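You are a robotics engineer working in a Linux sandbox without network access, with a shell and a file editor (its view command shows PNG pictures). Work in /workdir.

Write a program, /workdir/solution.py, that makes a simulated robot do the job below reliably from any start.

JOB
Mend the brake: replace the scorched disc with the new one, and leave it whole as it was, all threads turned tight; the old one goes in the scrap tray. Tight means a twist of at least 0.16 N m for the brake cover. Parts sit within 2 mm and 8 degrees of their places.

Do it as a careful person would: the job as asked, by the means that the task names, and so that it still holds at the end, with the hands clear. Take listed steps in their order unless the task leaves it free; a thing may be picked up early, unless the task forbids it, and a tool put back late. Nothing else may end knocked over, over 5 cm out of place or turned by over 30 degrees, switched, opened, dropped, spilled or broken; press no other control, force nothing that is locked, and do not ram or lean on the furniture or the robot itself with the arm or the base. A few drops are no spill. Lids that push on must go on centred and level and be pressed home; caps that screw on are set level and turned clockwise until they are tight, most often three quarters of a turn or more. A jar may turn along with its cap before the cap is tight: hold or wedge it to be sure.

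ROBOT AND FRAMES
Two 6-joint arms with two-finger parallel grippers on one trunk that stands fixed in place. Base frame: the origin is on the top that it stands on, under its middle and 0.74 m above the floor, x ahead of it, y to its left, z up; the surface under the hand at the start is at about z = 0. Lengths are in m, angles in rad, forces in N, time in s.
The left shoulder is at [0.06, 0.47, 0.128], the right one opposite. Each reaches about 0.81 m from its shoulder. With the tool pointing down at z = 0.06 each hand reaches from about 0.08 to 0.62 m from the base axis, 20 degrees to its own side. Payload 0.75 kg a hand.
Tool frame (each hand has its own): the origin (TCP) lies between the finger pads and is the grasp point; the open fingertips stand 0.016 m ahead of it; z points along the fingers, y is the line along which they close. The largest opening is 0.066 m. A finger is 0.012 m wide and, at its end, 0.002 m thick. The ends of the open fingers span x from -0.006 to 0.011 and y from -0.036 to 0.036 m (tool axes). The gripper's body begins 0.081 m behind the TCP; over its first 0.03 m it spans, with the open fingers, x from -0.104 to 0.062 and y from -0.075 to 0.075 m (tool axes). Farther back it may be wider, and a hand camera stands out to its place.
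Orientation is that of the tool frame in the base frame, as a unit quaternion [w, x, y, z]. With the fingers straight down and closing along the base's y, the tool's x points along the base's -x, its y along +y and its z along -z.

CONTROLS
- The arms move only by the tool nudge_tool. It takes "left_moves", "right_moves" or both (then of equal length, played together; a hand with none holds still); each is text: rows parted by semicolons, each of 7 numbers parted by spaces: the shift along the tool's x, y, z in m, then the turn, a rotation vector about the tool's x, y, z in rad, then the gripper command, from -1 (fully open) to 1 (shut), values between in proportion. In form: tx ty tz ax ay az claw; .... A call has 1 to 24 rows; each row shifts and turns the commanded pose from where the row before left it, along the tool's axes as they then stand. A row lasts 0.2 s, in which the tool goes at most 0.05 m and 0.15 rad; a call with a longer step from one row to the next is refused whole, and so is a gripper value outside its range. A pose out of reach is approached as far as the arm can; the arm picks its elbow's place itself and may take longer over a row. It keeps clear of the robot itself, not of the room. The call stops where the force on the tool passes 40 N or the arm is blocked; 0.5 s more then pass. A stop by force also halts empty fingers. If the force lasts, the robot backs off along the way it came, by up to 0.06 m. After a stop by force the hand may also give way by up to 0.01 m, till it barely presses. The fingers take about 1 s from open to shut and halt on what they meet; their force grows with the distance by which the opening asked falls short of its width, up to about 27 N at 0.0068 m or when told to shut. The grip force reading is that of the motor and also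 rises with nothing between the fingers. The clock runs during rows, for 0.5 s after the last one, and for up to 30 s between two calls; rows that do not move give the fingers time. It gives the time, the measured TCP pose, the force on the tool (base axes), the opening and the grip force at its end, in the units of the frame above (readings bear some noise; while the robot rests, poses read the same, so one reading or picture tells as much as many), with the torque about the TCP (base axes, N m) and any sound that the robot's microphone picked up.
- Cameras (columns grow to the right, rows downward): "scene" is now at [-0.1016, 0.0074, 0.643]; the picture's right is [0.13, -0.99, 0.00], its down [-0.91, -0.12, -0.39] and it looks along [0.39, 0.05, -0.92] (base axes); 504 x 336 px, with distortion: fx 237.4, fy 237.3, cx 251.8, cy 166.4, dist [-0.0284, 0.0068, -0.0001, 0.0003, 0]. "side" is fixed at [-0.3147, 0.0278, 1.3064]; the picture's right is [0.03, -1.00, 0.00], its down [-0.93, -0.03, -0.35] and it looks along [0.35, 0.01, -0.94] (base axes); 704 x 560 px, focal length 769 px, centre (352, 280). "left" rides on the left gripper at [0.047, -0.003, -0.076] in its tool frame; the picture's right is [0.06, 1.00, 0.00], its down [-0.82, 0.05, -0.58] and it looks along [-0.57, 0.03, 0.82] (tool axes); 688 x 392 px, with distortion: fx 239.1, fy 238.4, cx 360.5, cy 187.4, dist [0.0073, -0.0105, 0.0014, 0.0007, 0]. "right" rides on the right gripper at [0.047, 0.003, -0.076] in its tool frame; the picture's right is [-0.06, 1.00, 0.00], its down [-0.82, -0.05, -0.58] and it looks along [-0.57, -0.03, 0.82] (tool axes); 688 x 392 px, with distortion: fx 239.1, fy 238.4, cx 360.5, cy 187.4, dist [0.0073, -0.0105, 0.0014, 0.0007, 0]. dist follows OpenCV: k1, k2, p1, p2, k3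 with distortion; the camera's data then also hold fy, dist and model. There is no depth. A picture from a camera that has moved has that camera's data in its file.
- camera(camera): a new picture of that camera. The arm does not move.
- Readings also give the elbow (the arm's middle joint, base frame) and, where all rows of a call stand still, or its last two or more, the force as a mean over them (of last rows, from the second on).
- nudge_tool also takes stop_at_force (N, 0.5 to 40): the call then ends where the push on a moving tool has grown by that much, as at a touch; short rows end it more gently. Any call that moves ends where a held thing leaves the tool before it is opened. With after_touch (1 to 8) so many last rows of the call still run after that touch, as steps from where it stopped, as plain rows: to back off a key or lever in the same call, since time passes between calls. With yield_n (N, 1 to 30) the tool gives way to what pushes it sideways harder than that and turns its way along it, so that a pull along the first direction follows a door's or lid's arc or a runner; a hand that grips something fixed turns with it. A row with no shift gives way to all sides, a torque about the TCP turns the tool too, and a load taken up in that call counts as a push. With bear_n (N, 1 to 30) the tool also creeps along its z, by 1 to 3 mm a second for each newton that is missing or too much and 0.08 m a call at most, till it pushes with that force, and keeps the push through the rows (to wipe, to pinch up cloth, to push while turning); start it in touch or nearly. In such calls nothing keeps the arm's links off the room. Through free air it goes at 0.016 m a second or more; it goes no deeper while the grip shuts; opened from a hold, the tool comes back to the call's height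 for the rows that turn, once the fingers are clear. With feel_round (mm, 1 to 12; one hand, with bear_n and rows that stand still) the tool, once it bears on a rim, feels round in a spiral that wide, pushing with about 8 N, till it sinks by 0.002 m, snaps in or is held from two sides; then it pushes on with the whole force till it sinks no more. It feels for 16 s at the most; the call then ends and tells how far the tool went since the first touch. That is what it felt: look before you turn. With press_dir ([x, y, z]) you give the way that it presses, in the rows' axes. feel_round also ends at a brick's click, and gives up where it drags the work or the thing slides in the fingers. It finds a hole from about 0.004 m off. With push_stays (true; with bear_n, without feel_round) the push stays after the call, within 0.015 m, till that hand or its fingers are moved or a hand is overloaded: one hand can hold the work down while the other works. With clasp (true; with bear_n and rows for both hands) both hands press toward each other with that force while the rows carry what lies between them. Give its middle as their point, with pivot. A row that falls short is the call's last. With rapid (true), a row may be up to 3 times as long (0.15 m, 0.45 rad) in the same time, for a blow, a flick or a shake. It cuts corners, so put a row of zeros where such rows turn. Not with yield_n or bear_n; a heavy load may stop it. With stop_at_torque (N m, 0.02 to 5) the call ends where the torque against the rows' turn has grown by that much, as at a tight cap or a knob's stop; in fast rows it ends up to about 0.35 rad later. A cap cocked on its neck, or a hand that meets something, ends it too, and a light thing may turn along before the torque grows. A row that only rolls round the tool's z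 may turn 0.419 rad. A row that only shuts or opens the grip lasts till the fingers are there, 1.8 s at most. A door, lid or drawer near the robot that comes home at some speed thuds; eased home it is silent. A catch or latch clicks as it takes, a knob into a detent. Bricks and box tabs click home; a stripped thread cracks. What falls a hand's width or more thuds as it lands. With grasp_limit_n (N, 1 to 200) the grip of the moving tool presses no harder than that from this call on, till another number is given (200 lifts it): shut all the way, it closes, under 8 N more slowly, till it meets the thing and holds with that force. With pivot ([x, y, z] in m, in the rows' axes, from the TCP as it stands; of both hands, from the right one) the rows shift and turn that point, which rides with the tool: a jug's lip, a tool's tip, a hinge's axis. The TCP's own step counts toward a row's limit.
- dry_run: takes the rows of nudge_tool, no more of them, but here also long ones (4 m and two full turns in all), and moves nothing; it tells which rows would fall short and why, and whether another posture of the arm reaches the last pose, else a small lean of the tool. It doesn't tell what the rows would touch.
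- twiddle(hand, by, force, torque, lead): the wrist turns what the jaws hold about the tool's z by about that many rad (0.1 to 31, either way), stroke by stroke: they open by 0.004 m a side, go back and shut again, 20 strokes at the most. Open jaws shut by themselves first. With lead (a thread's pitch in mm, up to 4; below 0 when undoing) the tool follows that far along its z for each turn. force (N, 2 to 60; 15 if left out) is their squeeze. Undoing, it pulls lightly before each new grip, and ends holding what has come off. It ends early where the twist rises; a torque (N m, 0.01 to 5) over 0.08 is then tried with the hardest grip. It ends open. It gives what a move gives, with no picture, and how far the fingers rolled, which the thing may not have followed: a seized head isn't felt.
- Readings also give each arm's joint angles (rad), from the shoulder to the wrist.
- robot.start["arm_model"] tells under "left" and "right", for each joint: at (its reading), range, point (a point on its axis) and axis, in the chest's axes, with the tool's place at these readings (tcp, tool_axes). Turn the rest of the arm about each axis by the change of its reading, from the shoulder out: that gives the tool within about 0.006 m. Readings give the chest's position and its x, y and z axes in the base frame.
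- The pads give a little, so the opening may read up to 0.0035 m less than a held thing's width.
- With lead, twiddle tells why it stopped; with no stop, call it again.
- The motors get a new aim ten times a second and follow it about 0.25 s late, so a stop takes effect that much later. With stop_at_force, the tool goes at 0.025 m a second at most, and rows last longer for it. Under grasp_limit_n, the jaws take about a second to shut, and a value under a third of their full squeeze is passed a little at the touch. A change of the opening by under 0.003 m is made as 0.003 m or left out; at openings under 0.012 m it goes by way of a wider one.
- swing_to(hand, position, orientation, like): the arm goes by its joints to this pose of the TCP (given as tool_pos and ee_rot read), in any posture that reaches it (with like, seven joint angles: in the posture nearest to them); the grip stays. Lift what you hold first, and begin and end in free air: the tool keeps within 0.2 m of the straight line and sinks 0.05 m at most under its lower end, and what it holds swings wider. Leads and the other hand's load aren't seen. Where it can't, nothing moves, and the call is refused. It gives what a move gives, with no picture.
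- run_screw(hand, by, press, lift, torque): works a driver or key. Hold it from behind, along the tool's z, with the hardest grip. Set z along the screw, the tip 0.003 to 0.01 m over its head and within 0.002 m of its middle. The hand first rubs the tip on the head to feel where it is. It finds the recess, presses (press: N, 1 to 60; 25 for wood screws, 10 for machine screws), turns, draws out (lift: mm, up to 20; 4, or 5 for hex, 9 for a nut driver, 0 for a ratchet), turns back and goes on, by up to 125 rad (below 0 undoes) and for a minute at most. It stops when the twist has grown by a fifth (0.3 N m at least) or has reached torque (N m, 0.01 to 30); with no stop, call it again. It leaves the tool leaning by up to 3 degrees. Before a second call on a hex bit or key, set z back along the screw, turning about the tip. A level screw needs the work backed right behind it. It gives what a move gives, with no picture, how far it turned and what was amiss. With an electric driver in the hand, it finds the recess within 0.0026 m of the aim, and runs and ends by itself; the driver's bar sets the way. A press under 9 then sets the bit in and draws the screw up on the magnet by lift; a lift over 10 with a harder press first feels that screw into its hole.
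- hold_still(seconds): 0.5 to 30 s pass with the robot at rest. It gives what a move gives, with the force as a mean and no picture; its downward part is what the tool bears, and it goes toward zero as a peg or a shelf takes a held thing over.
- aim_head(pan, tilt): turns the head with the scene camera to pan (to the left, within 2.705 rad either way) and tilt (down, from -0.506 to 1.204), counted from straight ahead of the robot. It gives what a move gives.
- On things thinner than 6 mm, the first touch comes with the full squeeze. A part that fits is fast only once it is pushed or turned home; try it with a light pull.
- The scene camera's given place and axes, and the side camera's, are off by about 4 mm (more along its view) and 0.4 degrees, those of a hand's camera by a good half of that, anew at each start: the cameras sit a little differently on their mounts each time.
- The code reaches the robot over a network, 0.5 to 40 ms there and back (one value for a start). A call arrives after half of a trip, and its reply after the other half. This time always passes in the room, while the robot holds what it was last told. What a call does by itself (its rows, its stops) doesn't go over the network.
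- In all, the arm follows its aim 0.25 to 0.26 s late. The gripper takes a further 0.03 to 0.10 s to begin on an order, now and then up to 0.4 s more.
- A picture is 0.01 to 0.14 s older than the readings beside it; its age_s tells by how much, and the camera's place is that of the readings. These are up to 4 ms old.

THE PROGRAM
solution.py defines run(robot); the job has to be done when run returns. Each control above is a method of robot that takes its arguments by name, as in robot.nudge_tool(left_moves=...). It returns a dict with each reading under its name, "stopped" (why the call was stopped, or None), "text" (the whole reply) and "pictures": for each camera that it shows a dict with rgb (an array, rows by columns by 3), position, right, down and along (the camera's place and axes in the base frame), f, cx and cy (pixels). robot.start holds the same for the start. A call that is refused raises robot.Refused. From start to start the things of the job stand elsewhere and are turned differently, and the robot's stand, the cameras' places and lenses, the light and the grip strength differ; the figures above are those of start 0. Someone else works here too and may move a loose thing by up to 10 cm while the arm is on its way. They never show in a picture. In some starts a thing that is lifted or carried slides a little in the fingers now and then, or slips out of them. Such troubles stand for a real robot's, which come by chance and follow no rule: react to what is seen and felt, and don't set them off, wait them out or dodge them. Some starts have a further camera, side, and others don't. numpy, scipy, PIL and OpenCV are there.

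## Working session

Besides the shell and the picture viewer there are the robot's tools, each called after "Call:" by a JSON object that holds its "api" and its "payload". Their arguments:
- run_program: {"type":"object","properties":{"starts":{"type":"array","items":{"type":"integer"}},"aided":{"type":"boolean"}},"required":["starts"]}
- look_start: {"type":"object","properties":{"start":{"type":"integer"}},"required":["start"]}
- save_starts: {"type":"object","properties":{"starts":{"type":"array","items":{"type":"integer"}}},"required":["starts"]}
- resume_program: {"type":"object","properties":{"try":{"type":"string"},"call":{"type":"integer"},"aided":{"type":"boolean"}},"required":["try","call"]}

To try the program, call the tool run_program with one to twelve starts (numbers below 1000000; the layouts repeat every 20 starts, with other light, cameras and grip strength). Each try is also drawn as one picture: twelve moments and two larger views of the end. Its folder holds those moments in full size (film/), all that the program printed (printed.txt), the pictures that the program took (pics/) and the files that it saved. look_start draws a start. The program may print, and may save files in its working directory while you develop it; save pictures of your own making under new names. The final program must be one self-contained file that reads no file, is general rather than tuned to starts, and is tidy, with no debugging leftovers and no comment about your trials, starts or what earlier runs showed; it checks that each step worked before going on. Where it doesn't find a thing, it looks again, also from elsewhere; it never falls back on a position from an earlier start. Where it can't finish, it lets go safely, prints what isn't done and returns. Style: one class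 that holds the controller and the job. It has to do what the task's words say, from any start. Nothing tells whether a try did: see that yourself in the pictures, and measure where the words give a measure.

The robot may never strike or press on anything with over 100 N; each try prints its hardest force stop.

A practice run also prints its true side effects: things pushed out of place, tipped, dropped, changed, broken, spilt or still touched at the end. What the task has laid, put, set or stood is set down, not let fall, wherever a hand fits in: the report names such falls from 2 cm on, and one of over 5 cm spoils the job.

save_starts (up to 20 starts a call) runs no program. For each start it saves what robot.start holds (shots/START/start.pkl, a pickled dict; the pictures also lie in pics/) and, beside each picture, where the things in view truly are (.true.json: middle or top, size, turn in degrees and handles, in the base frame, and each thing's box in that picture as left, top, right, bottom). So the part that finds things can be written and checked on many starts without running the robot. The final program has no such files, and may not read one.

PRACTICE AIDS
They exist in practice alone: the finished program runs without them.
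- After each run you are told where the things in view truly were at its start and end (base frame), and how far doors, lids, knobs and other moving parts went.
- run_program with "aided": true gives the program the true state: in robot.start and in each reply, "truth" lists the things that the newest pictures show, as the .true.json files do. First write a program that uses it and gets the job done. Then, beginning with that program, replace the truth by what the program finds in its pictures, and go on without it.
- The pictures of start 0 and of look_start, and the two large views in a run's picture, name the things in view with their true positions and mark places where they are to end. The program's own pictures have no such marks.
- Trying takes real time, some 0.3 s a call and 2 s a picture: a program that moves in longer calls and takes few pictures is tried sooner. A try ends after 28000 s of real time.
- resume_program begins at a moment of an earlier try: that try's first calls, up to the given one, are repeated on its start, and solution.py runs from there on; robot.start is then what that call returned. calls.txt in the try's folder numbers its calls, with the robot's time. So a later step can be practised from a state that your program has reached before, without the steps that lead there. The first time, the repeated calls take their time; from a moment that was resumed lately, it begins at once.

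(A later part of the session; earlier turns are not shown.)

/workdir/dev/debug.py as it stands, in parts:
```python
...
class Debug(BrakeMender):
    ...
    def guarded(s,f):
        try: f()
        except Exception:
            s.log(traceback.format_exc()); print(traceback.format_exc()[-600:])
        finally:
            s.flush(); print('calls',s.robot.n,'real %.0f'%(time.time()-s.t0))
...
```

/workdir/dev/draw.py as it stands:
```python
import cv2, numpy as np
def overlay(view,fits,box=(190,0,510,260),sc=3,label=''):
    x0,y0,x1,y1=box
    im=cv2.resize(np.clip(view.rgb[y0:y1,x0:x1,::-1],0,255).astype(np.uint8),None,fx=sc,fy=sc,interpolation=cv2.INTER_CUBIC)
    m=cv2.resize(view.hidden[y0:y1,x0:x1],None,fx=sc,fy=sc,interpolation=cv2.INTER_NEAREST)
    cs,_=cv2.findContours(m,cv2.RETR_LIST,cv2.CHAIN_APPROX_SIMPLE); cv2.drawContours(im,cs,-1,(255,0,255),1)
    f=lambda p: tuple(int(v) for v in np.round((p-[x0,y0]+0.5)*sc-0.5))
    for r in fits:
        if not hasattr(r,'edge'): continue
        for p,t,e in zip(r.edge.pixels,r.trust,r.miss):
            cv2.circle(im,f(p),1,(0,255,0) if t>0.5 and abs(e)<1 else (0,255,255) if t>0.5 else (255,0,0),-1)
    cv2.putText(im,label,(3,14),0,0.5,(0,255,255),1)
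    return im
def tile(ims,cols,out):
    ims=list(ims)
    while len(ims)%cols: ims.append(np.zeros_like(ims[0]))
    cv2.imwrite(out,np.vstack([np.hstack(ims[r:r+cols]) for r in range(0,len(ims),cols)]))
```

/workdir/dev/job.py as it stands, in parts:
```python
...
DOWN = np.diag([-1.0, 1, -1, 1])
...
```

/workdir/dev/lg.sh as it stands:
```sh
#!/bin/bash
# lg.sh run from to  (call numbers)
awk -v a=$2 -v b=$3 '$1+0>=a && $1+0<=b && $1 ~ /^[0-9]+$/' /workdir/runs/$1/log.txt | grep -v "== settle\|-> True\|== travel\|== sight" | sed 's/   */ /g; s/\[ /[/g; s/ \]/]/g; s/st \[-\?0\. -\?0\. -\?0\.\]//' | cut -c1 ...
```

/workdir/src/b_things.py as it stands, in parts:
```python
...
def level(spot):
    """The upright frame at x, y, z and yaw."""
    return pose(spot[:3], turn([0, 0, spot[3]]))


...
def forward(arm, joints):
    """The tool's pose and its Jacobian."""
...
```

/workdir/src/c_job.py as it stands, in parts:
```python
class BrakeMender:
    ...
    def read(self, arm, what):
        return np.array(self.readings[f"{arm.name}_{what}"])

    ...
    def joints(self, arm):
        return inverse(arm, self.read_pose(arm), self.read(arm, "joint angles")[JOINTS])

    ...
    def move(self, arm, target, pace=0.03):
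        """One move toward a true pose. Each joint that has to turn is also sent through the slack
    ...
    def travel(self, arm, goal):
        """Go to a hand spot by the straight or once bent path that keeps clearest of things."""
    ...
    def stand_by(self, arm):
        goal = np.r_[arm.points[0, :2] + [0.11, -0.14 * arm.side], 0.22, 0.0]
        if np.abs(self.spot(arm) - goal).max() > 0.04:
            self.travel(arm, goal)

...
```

Call:
{"api": "run_program", "payload": {"starts": [1,2,3,5,7,11,13,14,15,16,17,18], "aided": true}}

```text
start 1: the program ran to its end; ended at 423 s after 370 calls; force stops 0; side effects: none; picture: runs/016_start1/film.png
truly, at the start (base frame, m): disc middle [0.292, 0.144, 0.011], turned 61.0 degrees; brake cover middle [0.255, 0.02, 0.086], turned -90.0 degrees; brake tray top [0.158, -0.181, 0.004], turned -115.0 degrees; brake leaflet middle [0.518, 0.121, 0.133], turned -84.0 degrees; scrap tray middle [0.158, -0.181, 0.014], turned -115.0 degrees
truly, at the end (base frame, m): disc middle [0.255, 0.02, 0.072], turned 0.0 degrees; brake cover middle [0.255, 0.02, 0.086], turned 55.0 degrees; scorched disc middle [0.157, -0.18, 0.015], turned -89.0 degrees; brake tray top [0.158, -0.181, 0.004], turned -115.0 degrees; scrap tray middle [0.158, -0.181, 0.014], turned -115.0 degrees; brake leaflet middle [0.518, 0.121, 0.133], turned -84.0 degrees
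Setback: the magnet left the fingers
calls 370 real 362

start 2: the program ran to its end; ended at 429 s after 372 calls; force stops 0; side effects: none; picture: runs/016_start2/film.png
truly, at the start (base frame, m): disc middle [0.146, 0.113, 0.011], turned -116.0 degrees; brake cover middle [0.255, 0.02, 0.086], turned -90.0 degrees; brake tray top [0.17, -0.147, 0.004], turned -91.0 degrees; brake leaflet middle [0.43, 0.125, 0.133], turned -83.0 degrees; scrap tray middle [0.17, -0.147, 0.014], turned -91.0 degrees
truly, at the end (base frame, m): disc middle [0.255, 0.02, 0.072], turned -90.0 degrees; brake cover middle [0.255, 0.02, 0.086], turned 43.0 degrees; scorched disc middle [0.168, -0.146, 0.015], turned -88.0 degrees; brake tray top [0.17, -0.145, 0.004], turned -91.0 degrees; scrap tray middle [0.17, -0.145, 0.014], turned -91.0 degrees; brake leaflet middle [0.43, 0.125, 0.133], turned -83.0 degrees
calls 372 real 364

start 3: the program ran to its end; ended at 404 s after 346 calls; force stops 0; side effects: none; picture: runs/016_start3/film.png
truly, at the start (base frame, m): disc middle [0.262, 0.269, 0.011], turned -150.0 degrees; brake cover middle [0.205, 0.07, 0.086], turned -90.0 degrees; brake tray top [0.162, -0.138, 0.004], turned -76.0 degrees; brake leaflet middle [0.468, 0.037, 0.133], turned -96.0 degrees; scrap tray middle [0.162, -0.138, 0.014], turned -76.0 degrees
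truly, at the end (base frame, m): disc middle [0.205, 0.07, 0.072], turned 179.0 degrees; brake cover middle [0.205, 0.07, 0.086], turned 21.0 degrees; scorched disc middle [0.163, -0.137, 0.015], turned -87.0 degrees; brake tray top [0.162, -0.138, 0.004], turned -76.0 degrees; scrap tray middle [0.162, -0.138, 0.014], turned -76.0 degrees; brake leaflet middle [0.468, 0.037, 0.133], turned -96.0 degrees
calls 346 real 351

start 5: the program ran to its end; ended at 417 s after 364 calls; force stops 0; side effects: none; picture: runs/016_start5/film.png
truly, at the start (base frame, m): disc middle [0.155, 0.197, 0.011], turned -177.0 degrees; brake cover middle [0.155, -0.03, 0.086], turned -90.0 degrees; brake tray top [0.201, -0.293, 0.004], turned -89.0 degrees; brake leaflet middle [0.428, 0.029, 0.133], turned -103.0 degrees; scrap tray middle [0.201, -0.293, 0.014], turned -89.0 degrees
truly, at the end (base frame, m): disc middle [0.155, -0.03, 0.072], turned -180.0 degrees; brake cover middle [0.155, -0.03, 0.086], turned -83.0 degrees; scorched disc middle [0.2, -0.295, 0.015], turned -90.0 degrees; brake tray top [0.202, -0.293, 0.004], turned -89.0 degrees; scrap tray middle [0.202, -0.293, 0.014], turned -89.0 degrees; brake leaflet middle [0.428, 0.029, 0.133], turned -103.0 degrees
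calls 364 real 349

start 7: the program ran to its end; ended at 468 s after 426 calls; force stops 1, the hardest at 70 N; side effects: none; picture: runs/016_start7/film.png
truly, at the start (base frame, m): disc middle [0.098, 0.172, 0.011], turned -104.0 degrees; brake cover middle [0.205, 0.07, 0.086], turned -90.0 degrees; brake tray top [0.126, -0.131, 0.004], turned -59.0 degrees; brake leaflet middle [0.461, 0.024, 0.133], turned -87.0 degrees; scrap tray middle [0.126, -0.131, 0.014], turned -59.0 degrees
truly, at the end (base frame, m): disc middle [0.205, 0.07, 0.072], turned -90.0 degrees; brake cover middle [0.205, 0.07, 0.086], turned 54.0 degrees; scorched disc middle [0.125, -0.13, 0.015], turned -89.0 degrees; brake tray top [0.126, -0.131, 0.004], turned -59.0 degrees; scrap tray middle [0.126, -0.131, 0.014], turned -59.0 degrees; brake leaflet middle [0.461, 0.024, 0.133], turned -87.0 degrees
Setback: the right hand met something
Setback: the magnet left the fingers
Setback: the left arm was stopped: stopped in row 5 (left hand): the force on the tool passed its limit at 70 N (the readings are from after the stop); the commanded pose is now the measured one
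calls 426 real 405

start 11: the program ran to its end; ended at 426 s after 377 calls; force stops 0; side effects: none; picture: runs/016_start11/film.png
truly, at the start (base frame, m): disc middle [0.198, 0.188, 0.011], turned 125.0 degrees; brake cover middle [0.255, 0.02, 0.086], turned -90.0 degrees; brake tray top [0.145, -0.199, 0.004], turned -56.0 degrees; brake leaflet middle [0.497, 0.004, 0.133], turned -87.0 degrees; scrap tray middle [0.145, -0.199, 0.014], turned -56.0 degrees
truly, at the end (base frame, m): disc middle [0.255, 0.02, 0.072], turned 90.0 degrees; brake cover middle [0.255, 0.02, 0.086], turned 17.0 degrees; scorched disc middle [0.144, -0.198, 0.015], turned -91.0 degrees; brake tray top [0.145, -0.199, 0.004], turned -56.0 degrees; scrap tray middle [0.145, -0.199, 0.014], turned -56.0 degrees
calls 377 real 361

start 13: the program ran to its end; ended at 429 s after 376 calls; force stops 0; side effects: none; picture: runs/016_start13/film.png
truly, at the start (base frame, m): disc middle [0.143, 0.278, 0.011], turned 13.0 degrees; brake cover middle [0.155, 0.07, 0.086], turned -90.0 degrees; brake tray top [0.142, -0.149, 0.004], turned -72.0 degrees; brake leaflet middle [0.334, -0.06, 0.133], turned -93.0 degrees
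truly, at the end (base frame, m): disc middle [0.155, 0.07, 0.072], turned 90.0 degrees; brake cover middle [0.155, 0.07, 0.086], turned 74.0 degrees; scorched disc middle [0.15, -0.147, 0.015], turned -93.0 degrees; brake tray top [0.142, -0.149, 0.004], turned -72.0 degrees; scrap tray middle [0.142, -0.149, 0.014], turned -72.0 degrees; brake leaflet middle [0.334, -0.06, 0.133], turned -93.0 degrees
Setback: the right hand met something
calls 376 real 361

start 14: the program ran to its end; ended at 417 s after 371 calls; force stops 0; side effects: none; picture: runs/016_start14/film.png
truly, at the start (base frame, m): disc middle [0.055, 0.13, 0.011], turned 29.0 degrees; brake cover middle [0.255, 0.02, 0.086], turned -90.0 degrees; brake tray top [0.258, -0.173, 0.004], turned -101.0 degrees; scrap tray middle [0.258, -0.173, 0.014], turned -101.0 degrees; brake leaflet middle [0.454, 0.02, 0.133], turned -91.0 degrees
truly, at the end (base frame, m): disc middle [0.255, 0.02, 0.072], turned 0.0 degrees; brake cover middle [0.255, 0.02, 0.086], turned 58.0 degrees; scorched disc middle [0.257, -0.173, 0.015], turned -91.0 degrees; brake tray top [0.259, -0.172, 0.004], turned -101.0 degrees; scrap tray middle [0.259, -0.172, 0.014], turned -101.0 degrees; brake leaflet middle [0.454, 0.02, 0.133], turned -91.0 degrees
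calls 371 real 365

start 15: the program ran to its end; ended at 482 s after 429 calls; force stops 0; side effects: none; picture: runs/016_start15/film.png
truly, at the start (base frame, m): disc middle [0.208, 0.104, 0.011], turned 47.0 degrees; brake cover middle [0.155, -0.08, 0.086], turned -90.0 degrees; brake tray top [0.08, -0.239, 0.004], turned -104.0 degrees; brake leaflet middle [0.415, -0.189, 0.133], turned -94.0 degrees; scrap tray middle [0.08, -0.239, 0.014], turned -104.0 degrees
truly, at the end (base frame, m): disc middle [0.155, -0.08, 0.072], turned 0.0 degrees; brake cover middle [0.155, -0.08, 0.086], turned -99.0 degrees; scorched disc middle [0.077, -0.24, 0.015], turned -90.0 degrees; brake tray top [0.08, -0.239, 0.004], turned -104.0 degrees; scrap tray middle [0.08, -0.239, 0.014], turned -104.0 degrees; brake leaflet middle [0.415, -0.189, 0.133], turned -94.0 degrees
Setback: the left hand met something
calls 429 real 415

start 16: the program ran to its end; ended at 465 s after 402 calls; force stops 0; side effects: none; picture: runs/016_start16/film.png
truly, at the start (base frame, m): disc middle [0.098, 0.108, 0.011], turned -1.0 degrees; brake cover middle [0.155, -0.03, 0.086], turned -90.0 degrees; brake tray top [0.116, -0.238, 0.004], turned -103.0 degrees; brake leaflet middle [0.357, 0.079, 0.133], turned -95.0 degrees; scrap tray middle [0.116, -0.238, 0.014], turned -103.0 degrees
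truly, at the end (base frame, m): disc middle [0.155, -0.03, 0.072], turned -4.0 degrees; brake cover middle [0.155, -0.03, 0.086], turned -98.0 degrees; scorched disc middle [0.103, -0.235, 0.015], turned -91.0 degrees; brake tray top [0.116, -0.237, 0.004], turned -103.0 degrees; scrap tray middle [0.116, -0.237, 0.014], turned -103.0 degrees; brake leaflet middle [0.357, 0.079, 0.133], turned -95.0 degrees
Setback: the scorched disc left the fingers
calls 402 real 387

start 17: the program ran to its end; ended at 416 s after 360 calls; force stops 0; side effects: none; picture: runs/016_start17/film.png
truly, at the start (base frame, m): disc middle [0.176, 0.256, 0.011], turned 15.0 degrees; brake cover middle [0.155, 0.07, 0.086], turned -90.0 degrees; brake tray top [0.147, -0.135, 0.004], turned -117.0 degrees; brake leaflet middle [0.391, -0.006, 0.133], turned -88.0 degrees; scrap tray middle [0.147, -0.135, 0.014], turned -117.0 degrees
truly, at the end (base frame, m): disc middle [0.155, 0.07, 0.072], turned 90.0 degrees; brake cover middle [0.155, 0.07, 0.086], turned 45.0 degrees; scorched disc middle [0.147, -0.133, 0.015], turned -89.0 degrees; brake tray top [0.147, -0.134, 0.004], turned -117.0 degrees; scrap tray middle [0.147, -0.134, 0.014], turned -117.0 degrees; brake leaflet middle [0.391, -0.006, 0.133], turned -88.0 degrees
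calls 360 real 364

start 18: the program ran to its end; ended at 248 s after 257 calls; force stops 0; side effects: none; picture: runs/016_start18/film.png
truly, at the start (base frame, m): disc middle [0.218, 0.203, 0.011], turned 42.0 degrees; brake cover middle [0.205, 0.02, 0.086], turned -90.0 degrees; brake tray top [0.288, -0.233, 0.004], turned -92.0 degrees; brake leaflet middle [0.426, 0.088, 0.133], turned -86.0 degrees; scrap tray middle [0.288, -0.233, 0.014], turned -92.0 degrees
truly, at the end (base frame, m): disc middle [0.218, 0.203, 0.011], turned 42.0 degrees; brake magnet middle [0.21, 0.095, 0.033], turned -67.0 degrees; brake cover middle [0.09, 0.176, 0.032], turned 55.0 degrees; scorched disc middle [0.205, 0.02, 0.072], turned -90.0 degrees; brake tray top [0.288, -0.233, 0.004], turned -92.0 degrees; scrap tray middle [0.288, -0.233, 0.014], turned -92.0 degrees; brake leaflet middle [0.426, 0.088, 0.133], turned -86.0 degrees
Setback: the magnet left the fingers
Setback: the magnet isn't to be seen
Setback: the magnet isn't to be seen
Setback: the magnet isn't to be seen
Setback: the magnet isn't to be seen
Setback: the magnet isn't to be seen
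Setback: the magnet isn't to be seen
Setback: the magnet isn't to be seen
Setback: the magnet isn't to be seen
Setback: the magnet isn't to be seen
Setback: the magnet isn't to be seen
Setback: the magnet isn't to be seen
Setback: the magnet isn't to be seen
Setback: the magnet isn't to be seen
calls 257 real 218
```

```bash
cd /workdir; grep -n "!!" runs/016_*/log.txt | cut -c1-150 | grep -v "to be seen"; dev/lg.sh 016_start18 96 125 230
```

```text
runs/016_start1/log.txt:199: 106        !! the magnet left the fingers
runs/016_start13/log.txt:247: 133            !! the right hand met something
runs/016_start15/log.txt:336: 172            !! the left hand met something
runs/016_start16/log.txt:264: 143        !! the scorched disc left the fingers
runs/016_start18/log.txt:218: 123          !! the magnet left the fingers
runs/016_start7/log.txt:247: 133            !! the right hand met something
runs/016_start7/log.txt:442: 231          !! the magnet left the fingers
runs/016_start7/log.txt:445: 232    !! the left arm was stopped: stopped in row 5 (left hand): the force on the tool passed its limit at 70 N (the rea
 96 > l 2 [-115.5 157.4 80.5] tilt[0.2 -0.1] yaw -0.6 F [-1.2 1.5 -3.2] Mz 0.03 w 42.2  T(91 176 45 y55.0 t0) 
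 96 == lower left t=124
 97 > l 2 [-115.6 158.6 76.9] tilt[0.2 -0.] yaw -0.5 F [0.9 -1.1 0.9] Mz -0.04 w 42.2  T(90 177 41 y55.0 t1) 
 98 > l 2 [-115.5 159. 72.4] tilt[0.2 -0.6] yaw -0.5 F [-0.3 -0.2 0.8] Mz -0.04 w 42.2  T(90 178 37 y55.0 t1) 
 99 > l 2 [-116. 157.6 68.3] tilt[-0. 0.] yaw -0.4 F [0.8 -0.6 1.8] Mz -0.03 w 42.2  T(90 176 33 y55.0 t0) 
 100 > l 2 [-116. 157.4 67.8] tilt[-0. 0.] yaw -0.4 F [-1.1 1.6 12.1] Mz 0.01 w 42.2  T(90 176 32 y55.0 t0) 
 100 == let_go left t=128
 101 > l 2 [-116.1 157.5 67.9] tilt[-0. 0.] yaw -0.4 F [0. -1.3 -2.2] Mz 0.00 w 42.2  
 102 > l 1 [-116.3 157.6 68.] tilt[-0. -0.1] yaw -0.3 F [-0.2 -1.2 -2.2] Mz -0.02 w 52.4  
 103 > l 4 [-115.3 157. 99.9] tilt[-0.3 0.6] yaw -0.2 F [1.3 0.1 -3.] Mz -0.05 w 52.4  
 104 > l 1 [-115.9 155.2 101.8] tilt[-0.2 1.3] yaw -0.2 F [0. -1.4 -2.2] Mz 0.01 w 66.0  
 105 fit cover s24 1.00 n96 [-116.2 157.9 -0.6] tilt[-0.1 -0.1] yaw -122.0 T(90 176 32 y55.0 t0)
 105 err [-3.4 5. -1.] [1.8 -2.1 -5.2] tool [-115.6 155.3 102.5] tilt[-0. 1.3] yaw -0.2
 105 == step t=132
 105 == bring magnet brake t=132
 105 == lift_off left magnet t=132
 105 == grasp_on_brake left magnet t=132
 106 > l 1 [-115.6 155.2 102.6] tilt[-0. 1.3] yaw -0.2 F [-0.3 -2.3 -1.2] Mz 0.04 w 66.0  
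 107 > l 5 [-58.2 77.6 153.] tilt[0.2 -0.6] yaw -0.0 F [-1.5 4.5 -1.6] Mz 0.05 w 66.0  
 108 > l 5 [-4.7 1.2 130.4] tilt[0.2 -0.7] yaw 0.1 F [-3.4 5.8 -1.9] Mz 0.01 w 66.0 st [0.1 -0.3 0.5] 
 109 fit brake s6 0.92 n472 [0.4 0.1 -0.1] tilt[-0.2 0.1] yaw 0.3 
 109 err [-3.5 4.6 -1.5] [2. -2. -5.5] tool [-4.6 0.8 130.6] tilt[0.4 -0.8] yaw -0.2
 110 > l 3 [1.8 1. 117.2] tilt[-0. -0.1] yaw -0.2 F [0.2 -1.3 2.] Mz 0.02 w 66.0  
 111 > l 2 [2.4 -0.8 119.8] tilt[0.1 0.1] yaw -0.3 F [-0.6 3.2 -1.2] Mz -0.01 w 66.0  
 112 > l 2 [0.9 -1.1 118.7] tilt[-0.3 0.2] yaw 0.4 F [3.2 -8.1 0.1] Mz -0.02 w 66.0  
 113 fit brake s6 0.91 n437 [-0.5 -0.3 -0.1] tilt[0. 0.1] yaw 0.1 
 113 err [-3.1 4.7 -1.4] [2. -2. -5.6] tool [1.3 -0.9 118.8] tilt[-0.3 0.2] yaw 0.3
 113 fit magnet s9 0.87 n223 [0.1 0. 64.6] tilt[0. 0.] yaw 0.1 T(205 20 79 y-90.0 t0)
 113 == close_on left magnet t=140
 114 > l 4 [0.9 -1.3 91.1] tilt[-0.1 -0.2] yaw -0.0 F [1.1 -1. 2.2] Mz 0.06 w 66.0  
 115 > l 2 [-0.7 0.2 87.7] tilt[0.2 -0.1] yaw 0.1 F [2.4 -6.2 -0.1] Mz 0.00 w 66.0  
 116 > l 2 [-0.5 0.5 91.4] tilt[0.1 -0.2] yaw 0.1 F [0.5 -0.4 -3.1] Mz 0.01 w 66.0  
 117 > l 1 [0.2 0.3 92.] tilt[-0.1 -0.2] yaw 0.1 F [-0.3 0.7 -0.8] Mz 0.05 w 43.5  
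 118 > l 2 [-0.2 0.2 94.4] tilt[0. -0.3] yaw -0.0 F [0.5 -3. -6.9] Mz -0.03 w 43.5  T(205 21 82 y-90.0 t0) 
 119 > l 3 [-0.2 0.8 107.3] tilt[0.2 -0.8] yaw -0.0 F [0.1 -0.6 -6.] Mz -0.06 w 43.5 st [-0.1 0.1 5.5] T(205 21 95 y-90.0 t1) 
 120 > l 2 [0.4 0.4 118.] tilt[-0.2 0.1] yaw 0.3 F [0.8 -1.1 -7.3] Mz -0.05 w 43.5 st [1. -1.2 8.3] T(206 20 105 y-89.0 t0) 
 121 > l 2 [0.4 -0.3 123.1] tilt[-0.2 -0.] yaw 0.3 F [1.2 -2.6 -5.1] Mz -0.02 w 43.5 st [1. -1.2 8.4] T(206 20 111 y-89.0 t0) 
 122 load magnet 0.86/0.87 [1.4 -0.2 96.5] tilt[-0.6 0.1] yaw 0.6 T(206 20 111 y-89.0 t0)
 122 == park left t=149
 123 > l 4 [-0.3 62.1 154.2] tilt[0.4 0.8] yaw 0.6 F [0. 1.9 0.1] Mz 0.00 w 0.0  stopped in row 4 (left hand): the held thing left the tool; the commanded pose is now the measured one 
 123 !! the magnet left the fingers
 123 == recover t=152
 124 > l 2 [-1.1 61.2 156.9] tilt[0.6 1.] yaw 0.6 F [0.9 -1. -2.5] Mz -0.02 w 0.0  
 125 > l 4 [-1.1 59.5 181.7] tilt[0.4 2.6] yaw 0.5 F [0.5 -0.9 -2.9] Mz -0.02 w 0.0  
```

View /workdir/runs/016_start18/film.png

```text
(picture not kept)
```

```bash
cd /workdir; dev/lg.sh 016_start1 102 113 230; echo; dev/lg.sh 016_start16 139 156 230; echo; dev/lg.sh 016_start7 226 244 230; echo;  dev/lg.sh 016_start7 127 136 230
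```

```text
 102 > l 2 [-0.2 -0.8 91.2] tilt[0.1 0.] yaw -0.2 F [0. 1.8 -3.2] Mz -0.07 w 66.1  
 103 > l 1 [0.7 -0.7 92.6] tilt[0.2 0.1] yaw -0.0 F [-0.7 0.4 -0.8] Mz 0.04 w 43.5  
 104 > l 2 [0.3 0.1 97.4] tilt[0.4 -0.3] yaw -0.0 F [-0.7 1.5 -5.3] Mz 0.04 w 43.5  T(255 20 84 y-90.0 t1) 
 105 > l 2 [0.8 -0.1 106.8] tilt[0.3 -0.2] yaw -0.0 F [0.4 -1.5 -4.4] Mz 0.03 w 43.5 st [0.2 -0.3 3.] T(256 20 94 y-90.0 t0) 
 106 > l 2 [1.5 -1.4 121.8] tilt[-0.3 0.7] yaw 0.0 F [0.4 -0.1 -2.5] Mz 0.02 w 8.7  stopped in row 2 (left hand): the held thing left the tool; the commanded pose is now the measured one 
 106 !! the magnet left the fingers
 106 == recover t=132
 107 > l 2 [1.7 -1.8 121.9] tilt[-0.3 0.8] yaw 0.0 F [-1. -1.7 -2.] Mz 0.00 w 0.0  
 108 > l 4 [2.2 -2.7 140.2] tilt[-0.5 1.1] yaw 0.0 F [-0.6 -0.1 -3.] Mz -0.04 w 0.0  
 109 > l 3 [2.3 -2.6 155.5] tilt[-0.5 1.1] yaw 0.1 F [-0.1 -0.2 -3.4] Mz -0.01 w 0.0  
 109 == step t=135
 109 == seek magnet t=135
 110 > l 1 [2.2 -2.8 157.5] tilt[-0.5 1.3] yaw 0.1 F [-0.4 0.8 -2.9] Mz -0.01 w 66.1  
 110 == seek_on_brake left magnet t=136
 111 > l 3 [2.7 -2.5 218.4] tilt[-0.3 0.5] yaw 0.0 F [-3.9 10.4 -4.2] Mz 0.04 w 66.1  
 112 > l 4 [-0.1 1.7 139.2] tilt[-0.1 -0.3] yaw -0.0 F [3.5 -8.9 0.9] Mz -0.06 w 66.1 st [-0.3 -0.6 -0.8] 
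 113 fit brake s6 0.93 n208 [0.1 0.3 0.1] tilt[-0.1 -0.] yaw 0.0 
 113 err [-3.8 -1.9 -0.1] [-1.6 0.1 3.2] tool [-0. 1.6 139.1] tilt[-0.1 -0.3] yaw -0.0

 139 > r 1 [-0.1 -0.3 83.9] tilt[-0.1 -0.] yaw 0.1 F [-0.2 -1.1 -0.9] Mz -0.05 w 23.8  
 140 > r 2 [-0.1 -0.3 89.8] tilt[-0.1 0.3] yaw -0.0 F [0.6 -0.7 -4.3] Mz 0.01 w 23.8  T(155 -30 78 y-90.0 t0) 
 141 > r 2 [-1.8 -0.4 101.3] tilt[0.2 0.1] yaw -0.2 F [-0.5 -0.2 -4.3] Mz -0.02 w 23.8 st [0. 0.2 2.9] T(153 -31 89 y-90.0 t0) 
 142 > r 2 [-0.2 -0.2 109.4] tilt[-0.1 0.3] yaw -0.0 F [0.2 -0.7 -3.7] Mz 0.00 w 23.8 st [0.1 0.5 2.9] T(155 -31 97 y-90.0 t0) 
 143 > r 2 [-0.8 1. 119.9] tilt[-0.1 -0.6] yaw 0.5 F [-0.9 0.5 -0.3] Mz 0.00 w 0.0  stopped in row 2 (right hand): the held thing left the tool; the commanded pose is now the measured one 
 143 !! the scorched disc left the fingers
 143 == recover t=171
 144 > r 2 [-0.3 1.4 119.9] tilt[-0.2 -0.7] yaw 0.5 F [0.6 2.1 0.1] Mz -0.08 w 0.0  
 145 > r 4 [-1.1 0.6 134.3] tilt[-0.1 -0.9] yaw 0.7 F [-0.2 -0.5 -3.9] Mz -0.01 w 0.0  
 146 > r 3 [-0.8 1.7 151.6] tilt[-0.2 -1.] yaw 0.5 F [-0.3 0.1 -4.3] Mz -0.09 w 0.0 st [0.2 0.8 2.4] 
 146 == step t=174
 146 == seek scorched disc t=174
 147 > r 1 [0.3 1.9 153.6] tilt[-0.5 -1.2] yaw 0.6 F [0.1 -0.1 -2.6] Mz 0.01 w 65.9 st [0.3 0.7 2.4] 
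 147 == seek_on_brake right scorched disc t=176
 148 > r 3 [-2.3 1.1 212.2] tilt[0.3 0.1] yaw 0.3 F [-2. -8.1 -2.8] Mz -0.05 w 65.9 st [0.2 0.3 2.4] 
 149 > r 4 [-0.7 0.9 132.7] tilt[0.1 0.1] yaw 0.4 F [0.9 1.2 2.3] Mz -0.01 w 65.9 st [1.9 2.3 3.6] 
 150 fit brake s6 0.91 n247 [0.5 0.2 -0.1] tilt[-0.1 0.1] yaw -0.3 
 150 err [-0.5 -9.9 5.5] [-0.2 3.9 -1.] tool [-1. 0.5 132.8] tilt[0.2 -0.] yaw 0.7
 151 fit brake s6 0.91 n246 [0. 0. 0.1] tilt[-0. 0.] yaw -0.0 
 151 err [-0.4 -10. 5.4] [-0.2 3.9 -1.] tool [-0.9 0.4 132.7] tilt[0.2 -0.1] yaw 0.7
 151 fit scorched disc s9 0.99 n100 [0.2 0.1 61.3] tilt[0. -0.] yaw -0.0 T(155 -30 72 y-90.0 t0)
 151 == step t=179
 151 == bring scorched disc tray t=179
 151 == lift_off right scorched disc t=179
 151 == grasp_on_brake right scorched disc t=179
 152 > r 1 [-0.5 0.2 131.8] tilt[0.4 0.] yaw 0.6 F [-0.5 1.1 2.2] Mz 0.02 w 48.1  
 153 > r 2 [1.1 -0.3 122.8] tilt[-0.3 -0.2] yaw -0.2 F [0.4 0.3 0.6] Mz 0.05 w 48.1  
 154 fit brake s6 0.90 n336 [0.2 0.2 0.1] tilt[0. -0.1] yaw 0.2 
 154 err [-0.6 -10. 5.3] [-0.2 3.9 -1.2] tool [0.9 -0.4 122.7] tilt[-0.3 -0.1] yaw -0.4
 155 > r 2 [-1. -0.7 109.] tilt[0.2 0.] yaw -0.4 F [-0.5 1.3 2.] Mz -0.05 w 48.1  
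 156 fit brake s6 0.89 n315 [-0.3 -0.5 0.] tilt[0.1 0.1] yaw 0.1 
 156 err [-0.6 -9.7 5.3] [-0.1 3.8 -1.3] tool [-0.9 -0.4 109.] tilt[0.1 -0.1] yaw -0.4
 156 fit scorched disc s9 1.00 n93 [0.1 0. 61.2] tilt[0. 0.] yaw 0.0 T(155 -30 72 y-90.0 t0)
 156 == close_on right scorched disc t=182

 226 > l 3 [103.4 284.1 28.9] tilt[-0.7 0.4] yaw -0.3 F [-0.5 -1.3 -3.3] Mz 0.03 w 65.7  
 227 > l 2 [102. 286.5 25.9] tilt[0.1 -0.1] yaw -0.1 F [-3.3 1.2 0.5] Mz 0.01 w 65.7  
 228 > l 1 [102.4 286.9 25.2] tilt[0.3 -0.1] yaw 0.1 F [-2. 0.5 0.2] Mz 0.03 w 43.5  
 229 > l 4 [102.5 286.7 52.7] tilt[-0.3 0.2] yaw 0.4 F [-0.4 -0.7 -2.5] Mz 0.04 w 44.7  T(300 354 16 y-91.0 t3) 
 230 load magnet 0.06/0.23 [102.4 286.6 27.5] tilt[-0.6 0.3] yaw 0.4 T(300 354 15 y-91.0 t1)
 230 == put_on left t=254
 231 > l 8 [100.8 281.4 55.2] tilt[-0.7 -0.9] yaw 0.5 F [1.8 -0.4 0.3] Mz 0.03 w 0.0  stopped in row 1 (left hand): the held thing left the tool; the commanded pose is now the measured one 
 231 !! the magnet left the fingers
 231 == recover t=256
 232 > l 7 [96.7 320.2 45.6] tilt[-6.8 2.5] yaw 0.4 F [1.2 2.6 8.4] Mz 0.02 w 0.0  stopped in row 5 (left hand): the force on the tool passed its limit at 70 N (the readings are from after the stop); the commanded pose is now the 
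 232 !! the left arm was stopped: stopped in row 5 (left hand): the force on the tool passed its limit at 70 N (the readings are from after the stop); the commanded pose is now the measured one
 232 == recover t=257
 233 > l 2 [93.9 315.7 45.4] tilt[-5.2 1.5] yaw -0.3 F [-1.8 2.8 2.3] Mz -0.06 w 0.0  
 234 > l 3 [96.3 312.6 62.] tilt[-5.1 1.6] yaw -0.3 F [-0.2 0.1 -2.4] Mz 0.01 w 0.0  
 235 > l 3 [96.9 312.9 78.6] tilt[-5.5 1.6] yaw -0.4 F [0.3 -0.8 -3.2] Mz 0.05 w 0.0 st [1.3 0.9 2.1] 
 235 == step t=260
 235 == seek magnet t=260
 236 > l 1 [97.4 313.2 80.7] tilt[-5.9 1.6] yaw -0.5 F [0.3 -0.6 -1.8] Mz 0.05 w 65.7 st [2. 2.5 2.8] 
 237 fit magnet s24 0.07 n12 [101.3 294.7 -0.2] tilt[-0. -0.4] yaw 0.6 T(304 375 14 y-92.0 t0)
 237 fit magnet s24 0.75 n231 [105.3 309.6 -0.] tilt[-0. -1.1] yaw 145.1 T(304 375 14 y-92.0 t0)
 237 fit magnet s0 0.92 n249 [105.3 309.6 -0.1] tilt[-0.1 -1.3] yaw 177.5 T(304 375 14 y-92.0 t0)
 237 err [-0.1 10.7 -0.3] [-0.6 1.1 1.6] tool [97.5 315.1 80.7] tilt[-5.8 3.] yaw -0.4
 237 == step t=262
 237 == bring magnet brake t=262
 237 == pick_up left magnet t=262
 238 > l 1 [97.6 315.1 80.9] tilt[-5.9 3.] yaw -0.4 F [-0.3 -0.7 -1.9] Mz 0.09 w 65.7 st [2. 2.5 2.8] 
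 239 > l 3 [109. 308.5 84.3] tilt[0.5 -0.4] yaw -2.6 F [-3. 1.1 -0.5] Mz 0.06 w 65.7 st [2.1 2.6 2.8] 
 240 fit magnet s24 0.83 n229 [105.6 309.3 -1.1] tilt[0.2 0.2] yaw 177.7 T(304 375 14 y-92.0 t0)
 240 fit magnet s0 0.82 n228 [105.5 309.3 -1.1] tilt[0.3 0.2] yaw 177.8 T(304 375 14 y-92.0 t0)
 240 err [-0.6 10.4 0.8] [-0.4 0.8 1.6] tool [108.6 308.3 85.4] tilt[0.2 -0.6] yaw -2.6
 241 > l 4 [106.3 308.2 51.] tilt[0.9 -0.3] yaw -2.2 F [0.5 0. 2.3] Mz -0.05 w 65.7  
 242 > l 2 [105. 308.5 51.7] tilt[0.8 -0.3] yaw -2.2 F [2.6 -1.2 -2.1] Mz -0.03 w 65.7  
 243 > l 2 [105.2 309. 55.2] tilt[-0.2 0.3] yaw -1.9 F [2.8 -2. -0.7] Mz 0.02 w 65.7  
 244 fit magnet s24 0.91 n245 [105.5 309.2 0.4] tilt[-0.3 0.2] yaw 177.7 T(304 375 14 y-92.0 t0)
 244 fit magnet s0 0.91 n246 [105.5 309.2 0.4] tilt[-0.3 0.2] yaw 177.7 T(304 375 14 y-92.0 t0)
 244 err [-0.3 10.2 0.4] [-0.2 1.1 1.6] tool [105.5 308.8 54.8] tilt[0.1 0.1] yaw -1.9
 244 == close_on left magnet t=267

 127 > l 9 [-30.2 257.3 223.] tilt[-1.1 0.4] yaw -0.4 F [1.2 0.2 -3.1] Mz -0.03 w 65.7 st [0.2 -0. 0.] 
 128 > l 2 [-30.8 256.2 217.7] tilt[0.2 -0.5] yaw -0.5 F [-0.7 -0.7 1.1] Mz 0.03 w 65.7 st [-0.2 0. -0.] 
 128 == lift_off right scorched disc t=151
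 128 == grasp_on_brake right scorched disc t=151
 129 > r 1 [-39.8 -408.5 220.8] tilt[-0.7 -0.6] yaw -0.9 F [0.1 0.4 0.1] Mz -0.01 w 48.0  
 130 > r 16 [-0.2 2.9 122.] tilt[0.1 0.8] yaw -0.1 F [-2.7 -11.3 -1.7] Mz 0.08 w 48.0  
 131 fit brake s54 0.90 n349 [-8.6 6.5 4.1] tilt[2. -2.5] yaw 0.6 
 131 err [4.5 -1.4 -3.9] [-2.5 -2. -0.6] tool [4.2 1.4 118.1] tilt[-1.9 3.3] yaw -0.6
 132 > r 2 [-2.8 2.4 99.2] tilt[0.2 0.4] yaw 0.1 F [4. 13.2 1.9] Mz -0.07 w 48.0  
 133 > r 2 [-2.1 4. 99.4] tilt[0. -0.2] yaw 0.1 F [-0.8 -0.2 1.9] Mz 0.08 w 48.0  
 133 !! the right hand met something
 133 == recover t=158
 134 > r 2 [-2.1 4. 99.2] tilt[0. -0.2] yaw 0.1 F [0.2 -1.2 2.2] Mz 0.06 w 48.0  
 135 > r 2 [-2.4 3. 106.9] tilt[0.2 0.2] yaw 0.3 F [-3. -12.2 -3.3] Mz 0.05 w 48.0  
 136 > r 3 [-2.2 3.5 129.5] tilt[0.2 0.3] yaw 0.3 F [-2.5 -12.2 -3.1] Mz 0.08 w 48.0 st [0.1 0.3 7.2] 
 136 == step t=161
 136 == bring scorched disc tray t=161
 136 == lift_off right scorched disc t=161
 136 == grasp_on_brake right scorched disc t=161
```

```bash
cd /workdir; cat > dev/st_joint.py <<'E'
import numpy as np,glob,sys
np.set_printoptions(precision=1,suppress=True,linewidth=200)
S=np.array([4,13,10,3.5,2.5,3.5])
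for f in sorted(glob.glob('/workdir/runs/%s_*/joints.txt'%sys.argv[1])):
    R=[l.split() for l in open(f)]
    for a in 'lr':
        obs=[[] for _ in range(6)]; prev=None
        for r in R:
            if r[1]!=a: continue
            v=np.array(r[3:],float).reshape(3,6); p,c,d=v
            if prev is not None and int(r[0])-prev[0]<=2 and r[2] in('settle',) and prev[2] in('settle',):
                pd=prev[1][2]
                for j in range(6):
                    if abs(pd[j])>1.5 and abs(d[j])>1.5 and pd[j]*d[j]<0 and abs(d[j])<40: obs[j].append((abs(c[j])-abs(d[j]))/2)
            prev=(int(r[0]),v,r[2])
        print(f.split('/')[-2],a,*['%5.1f±%3.1f(%2d)'%(np.median(o),1.48*np.median(np.abs(o-np.median(o))),len(o)) if o else '      -      ' for o in obs])
E
python3 dev/st_joint.py 016; grep -A8 "^128 " runs/016_start7/joints.txt
```

```text
016_start1 l       -        10.7±2.1(15)   6.8±2.3(25)   1.3±0.8(18)  -0.8±1.8(21)  -0.7±2.6( 8)
016_start1 r       -         9.5±0.3( 2)   5.4±0.0( 1)   0.8±1.5( 2)  -2.7±2.7( 2)   2.0±0.0( 1)
016_start11 l   2.5±1.2( 2)  10.2±1.4(19)   5.5±2.7(45)   0.2±1.3(29)  -1.4±2.7(37)   0.0±2.8( 9)
016_start11 r       -             -         8.8±0.4( 3)   1.0±0.9( 3)  -1.0±0.0( 1)       -      
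016_start13 l   2.5±1.9( 9)   9.9±1.9(36)   5.6±2.5(43)  -0.1±1.3(44)  -1.3±1.5(44)   0.2±3.1(13)
016_start13 r       -        13.3±0.6( 2)   5.2±2.1( 3)   0.8±2.6( 2)  -7.4±0.0( 1)  -0.1±0.0( 1)
016_start14 l   2.6±0.8( 6)   9.6±3.7(23)   6.1±2.0(28)   0.5±1.5(35)  -0.8±1.8(33)   1.6±1.6(12)
016_start14 r       -             -         7.3±0.0( 1)   1.0±0.0( 1)  -0.8±0.0( 1)   3.9±0.0( 1)
016_start15 l       -         9.7±3.0(13)   4.8±3.6(25)   0.7±1.9(18)  -1.0±1.8(28)  -0.8±0.8( 3)
016_start15 r   3.2±0.1( 2)  10.8±1.4(25)   5.2±1.4(37)  -0.2±0.9(26)  -0.6±1.5(26)  -0.7±0.7(15)
016_start16 l       -        10.5±0.2( 7)   4.9±2.0(14)   1.1±0.4( 3)  -1.0±2.2( 7)   1.2±0.9( 2)
016_start16 r   3.1±0.0( 1)  10.1±1.8(29)   7.2±1.9(32)   0.2±1.0(28)  -1.1±1.4(27)  -0.7±1.2(13)
016_start17 l   2.7±0.6( 9)  10.3±1.8(33)   6.3±1.8(34)  -0.1±1.8(25)  -0.2±2.0(21)   0.1±1.2(16)
016_start17 r       -             -             -             -             -             -      
016_start18 l       -        11.3±1.4( 7)   5.0±2.6(12)   0.6±1.2(12)  -1.3±2.1(14)   1.1±1.3( 5)
016_start18 r       -             -             -             -             -             -      
016_start2 l   0.8±0.0( 1)   9.1±2.1(23)   5.7±2.3(38)   0.8±1.1(35)  -1.4±2.0(32)   1.0±2.6(14)
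016_start2 r       -        14.4±0.0( 1)   3.2±3.3( 3)   0.3±1.2( 2)   0.8±1.1( 3)       -      
016_start3 l   1.7±1.2( 5)  10.7±1.2(16)   7.3±1.8(29)   1.0±1.5(24)  -0.9±1.8(23)  -0.3±1.2( 9)
016_start3 r       -         8.9±0.0( 1)  -3.4±0.0( 1)   1.0±0.2( 3)  -4.9±0.0( 1)       -      
016_start5 l   1.2±1.9( 2)   8.5±0.8( 4)   6.2±1.9(11)   1.5±1.8( 9)  -0.2±0.8( 9)  -0.9±2.0( 3)
016_start5 r   1.8±0.0( 1)  11.6±1.9(22)   5.8±1.6(32)   1.2±0.9(23)  -0.5±2.0(17)   1.4±2.0(11)
016_start7 l   3.0±0.8( 4)   9.5±1.6(55)   5.9±1.8(58)   0.1±1.5(64)  -0.4±1.9(40)  -0.4±1.3(24)
016_start7 r       -             -         7.6±1.2( 2)   1.3±1.3( 2)  -0.4±0.0( 1)       -      
128 l travel -4.0 0.63 -8.52 3.5 2.5 -3.5 -11.04 26.0 20.0 11.43 -1.0 -13.76 -3.16 19.45 5.44 8.55 0.87 -2.67
130 r travel -4.0 13.0 2.57 -2.32 -0.13 -3.5 421.08 1490.1 -1596.7 9.2 111.66 405.18 415.43 1541.66 -1675.79 1.69 163.16 401.38
132 r settle 1.65 -13.0 10.0 3.5 -2.5 0.31 -15.83 -106.99 230.56 47.23 -169.58 -23.12 -4.54 -90.1 234.98 47.91 -183.45 -17.02
133 r settle -9.64 -29.89 5.58 2.82 11.37 -5.79 9.64 29.89 -5.58 -2.82 -11.37 5.79 -0.74 -1.95 3.19 0.76 -11.36 -1.02
134 r recover 0.74 1.95 -3.19 -0.76 2.5 1.02 -0.74 -1.95 3.19 0.76 -2.5 -1.02 -0.0 -0.06 0.77 0.0 -0.72 -0.04
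135 r rise 0.0 0.06 -0.77 -0.0 0.72 0.04 0.0 19.93 -72.39 0.0 57.9 0.0 -0.06 4.34 -33.92 0.39 35.91 -0.48
136 r rise 0.06 13.0 -10.0 -0.39 2.5 0.51 0.0 17.93 -108.36 0.0 83.97 9.23 0.08 28.69 -129.9 -0.08 103.01 4.95
138 r travel -0.01 2.23 10.0 -0.31 -2.5 3.5 -8.94 -55.38 94.47 -4.8 -59.85 -1.4 0.61 -27.94 78.61 -6.0 -60.55 1.34
139 r travel -4.0 -13.0 10.0 0.89 -1.79 0.76 -5.57 -12.2 15.86 7.0 0.29 -8.88 -4.23 -18.45 27.78 1.98 -8.71 -0.43
```

```bash
cd /workdir; cp solution.py dev/sol_job.py; cat > solution.py <<'E'
import sys; sys.path.insert(0,'/workdir/dev')
from debug import *
def run(robot):
    d=Debug(robot); d.SAVE=False; rng=np.random.default_rng(1); out=[]
    def go():
        for arm in d.arms:
            d.stand_by(arm)
        for arm in d.arms:
            for P in ([0.2,0.0,0.17,0.0],[0.2,0.0,0.17,2.0*arm.side],[0.15,0.25*arm.side,0.1,0]):
                d.travel(arm,P)
                for k in range(22):
                    T=level(np.array(P)+rng.normal(0,1,4)*[1,1,1,3]*(0.002 if k%4 else 0.008))@DOWN
                    b=d.joints(arm); w0=np.r_[d.read(arm,'wrist_force'),d.read(arm,'ft_torque')]; c=[]
                    f=d.shift_joints
                    d.shift_joints=lambda a,ch,p=0.03:(c.append(ch),f(a,ch,p))
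                    d.move(arm,T,0.015); del d.shift_joints
                    a=d.joints(arm); w1=np.r_[d.read(arm,'wrist_force'),d.read(arm,'ft_torque')]
                    out.append(dict(arm=arm.name,P=P,c=c[0],d=a-b,t0=forward(arm,b)[1].T@w0,t1=forward(arm,a)[1].T@w1,J=forward(arm,a)[1],keys=list(d.readings)))
            d.stand_by(arm)
    d.guarded(go); pickle.dump(out,open('fr.pkl','wb'))
E
```

```text
(no output)
```

Call:
{"api": "run_program", "payload": {"starts": [1,7,10,13,16,5]}}

```text
start 1: the program ran to its end; ended at 157 s after 146 calls; force stops 0; side effects: none; picture: runs/017_start1/film.png
truly, at the start (base frame, m): disc middle [0.292, 0.144, 0.011], turned 61.0 degrees; brake cover middle [0.255, 0.02, 0.086], turned -90.0 degrees; brake tray top [0.158, -0.181, 0.004], turned -115.0 degrees; brake leaflet middle [0.518, 0.121, 0.133], turned -84.0 degrees; scrap tray middle [0.158, -0.181, 0.014], turned -115.0 degrees
truly, at the end (base frame, m): disc middle [0.292, 0.144, 0.011], turned 61.0 degrees; brake cover middle [0.255, 0.02, 0.086], turned -90.0 degrees; brake tray top [0.158, -0.181, 0.004], turned -115.0 degrees; scrap tray middle [0.158, -0.181, 0.014], turned -115.0 degrees; brake leaflet middle [0.518, 0.121, 0.133], turned -84.0 degrees
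calls 146 real 78

start 7: the program ran to its end; ended at 153 s after 146 calls; force stops 0; side effects: none; picture: runs/017_start7/film.png
truly, at the start (base frame, m): disc middle [0.098, 0.172, 0.011], turned -104.0 degrees; brake cover middle [0.205, 0.07, 0.086], turned -90.0 degrees; brake tray top [0.126, -0.131, 0.004], turned -59.0 degrees; brake leaflet middle [0.461, 0.024, 0.133], turned -87.0 degrees; scrap tray middle [0.126, -0.131, 0.014], turned -59.0 degrees
truly, at the end (base frame, m): disc middle [0.098, 0.172, 0.011], turned -104.0 degrees; brake cover middle [0.205, 0.07, 0.086], turned -90.0 degrees; brake tray top [0.126, -0.131, 0.004], turned -59.0 degrees; scrap tray middle [0.126, -0.131, 0.014], turned -59.0 degrees; brake leaflet middle [0.461, 0.024, 0.133], turned -87.0 degrees
calls 146 real 75

start 10: the program ran to its end; ended at 157 s after 146 calls; force stops 0; side effects: none; picture: runs/017_start10/film.png
truly, at the start (base frame, m): disc middle [0.096, 0.128, 0.011], turned 81.0 degrees; brake cover middle [0.155, -0.03, 0.086], turned -90.0 degrees; brake tray top [0.037, -0.155, 0.004], turned -64.0 degrees; brake leaflet middle [0.418, -0.041, 0.133], turned -102.0 degrees; scrap tray middle [0.037, -0.155, 0.014], turned -64.0 degrees
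truly, at the end (base frame, m): disc middle [0.096, 0.128, 0.011], turned 81.0 degrees; brake cover middle [0.155, -0.03, 0.086], turned -90.0 degrees; brake tray top [0.037, -0.155, 0.004], turned -64.0 degrees; scrap tray middle [0.037, -0.155, 0.014], turned -64.0 degrees; brake leaflet middle [0.418, -0.041, 0.133], turned -102.0 degrees
calls 146 real 78

start 13: the program ran to its end; ended at 154 s after 146 calls; force stops 0; side effects: none; picture: runs/017_start13/film.png
truly, at the start (base frame, m): disc middle [0.143, 0.278, 0.011], turned 13.0 degrees; brake cover middle [0.155, 0.07, 0.086], turned -90.0 degrees; brake tray top [0.142, -0.149, 0.004], turned -72.0 degrees; brake leaflet middle [0.334, -0.06, 0.133], turned -93.0 degrees
truly, at the end (base frame, m): disc middle [0.143, 0.278, 0.011], turned 13.0 degrees; brake cover middle [0.155, 0.07, 0.086], turned -90.0 degrees; brake tray top [0.142, -0.149, 0.004], turned -72.0 degrees; scrap tray middle [0.142, -0.149, 0.014], turned -72.0 degrees; brake leaflet middle [0.334, -0.06, 0.133], turned -93.0 degrees
calls 146 real 76

start 16: the program ran to its end; ended at 158 s after 146 calls; force stops 0; side effects: none; picture: runs/017_start16/film.png
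truly, at the start (base frame, m): disc middle [0.098, 0.108, 0.011], turned -1.0 degrees; brake cover middle [0.155, -0.03, 0.086], turned -90.0 degrees; brake tray top [0.116, -0.238, 0.004], turned -103.0 degrees; brake leaflet middle [0.357, 0.079, 0.133], turned -95.0 degrees; scrap tray middle [0.116, -0.238, 0.014], turned -103.0 degrees
truly, at the end (base frame, m): disc middle [0.098, 0.108, 0.011], turned -1.0 degrees; brake cover middle [0.155, -0.03, 0.086], turned -90.0 degrees; brake tray top [0.116, -0.238, 0.004], turned -103.0 degrees; scrap tray middle [0.116, -0.238, 0.014], turned -103.0 degrees; brake leaflet middle [0.357, 0.079, 0.133], turned -95.0 degrees
calls 146 real 79

start 5: the program ran to its end; ended at 155 s after 146 calls; force stops 0; side effects: none; picture: runs/017_start5/film.png
truly, at the start (base frame, m): disc middle [0.155, 0.197, 0.011], turned -177.0 degrees; brake cover middle [0.155, -0.03, 0.086], turned -90.0 degrees; brake tray top [0.201, -0.293, 0.004], turned -89.0 degrees; brake leaflet middle [0.428, 0.029, 0.133], turned -103.0 degrees; scrap tray middle [0.201, -0.293, 0.014], turned -89.0 degrees
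truly, at the end (base frame, m): disc middle [0.155, 0.197, 0.011], turned -177.0 degrees; brake cover middle [0.155, -0.03, 0.086], turned -90.0 degrees; brake tray top [0.201, -0.293, 0.004], turned -89.0 degrees; scrap tray middle [0.201, -0.293, 0.014], turned -89.0 degrees; brake leaflet middle [0.428, 0.029, 0.133], turned -103.0 degrees
calls 146 real 81
```

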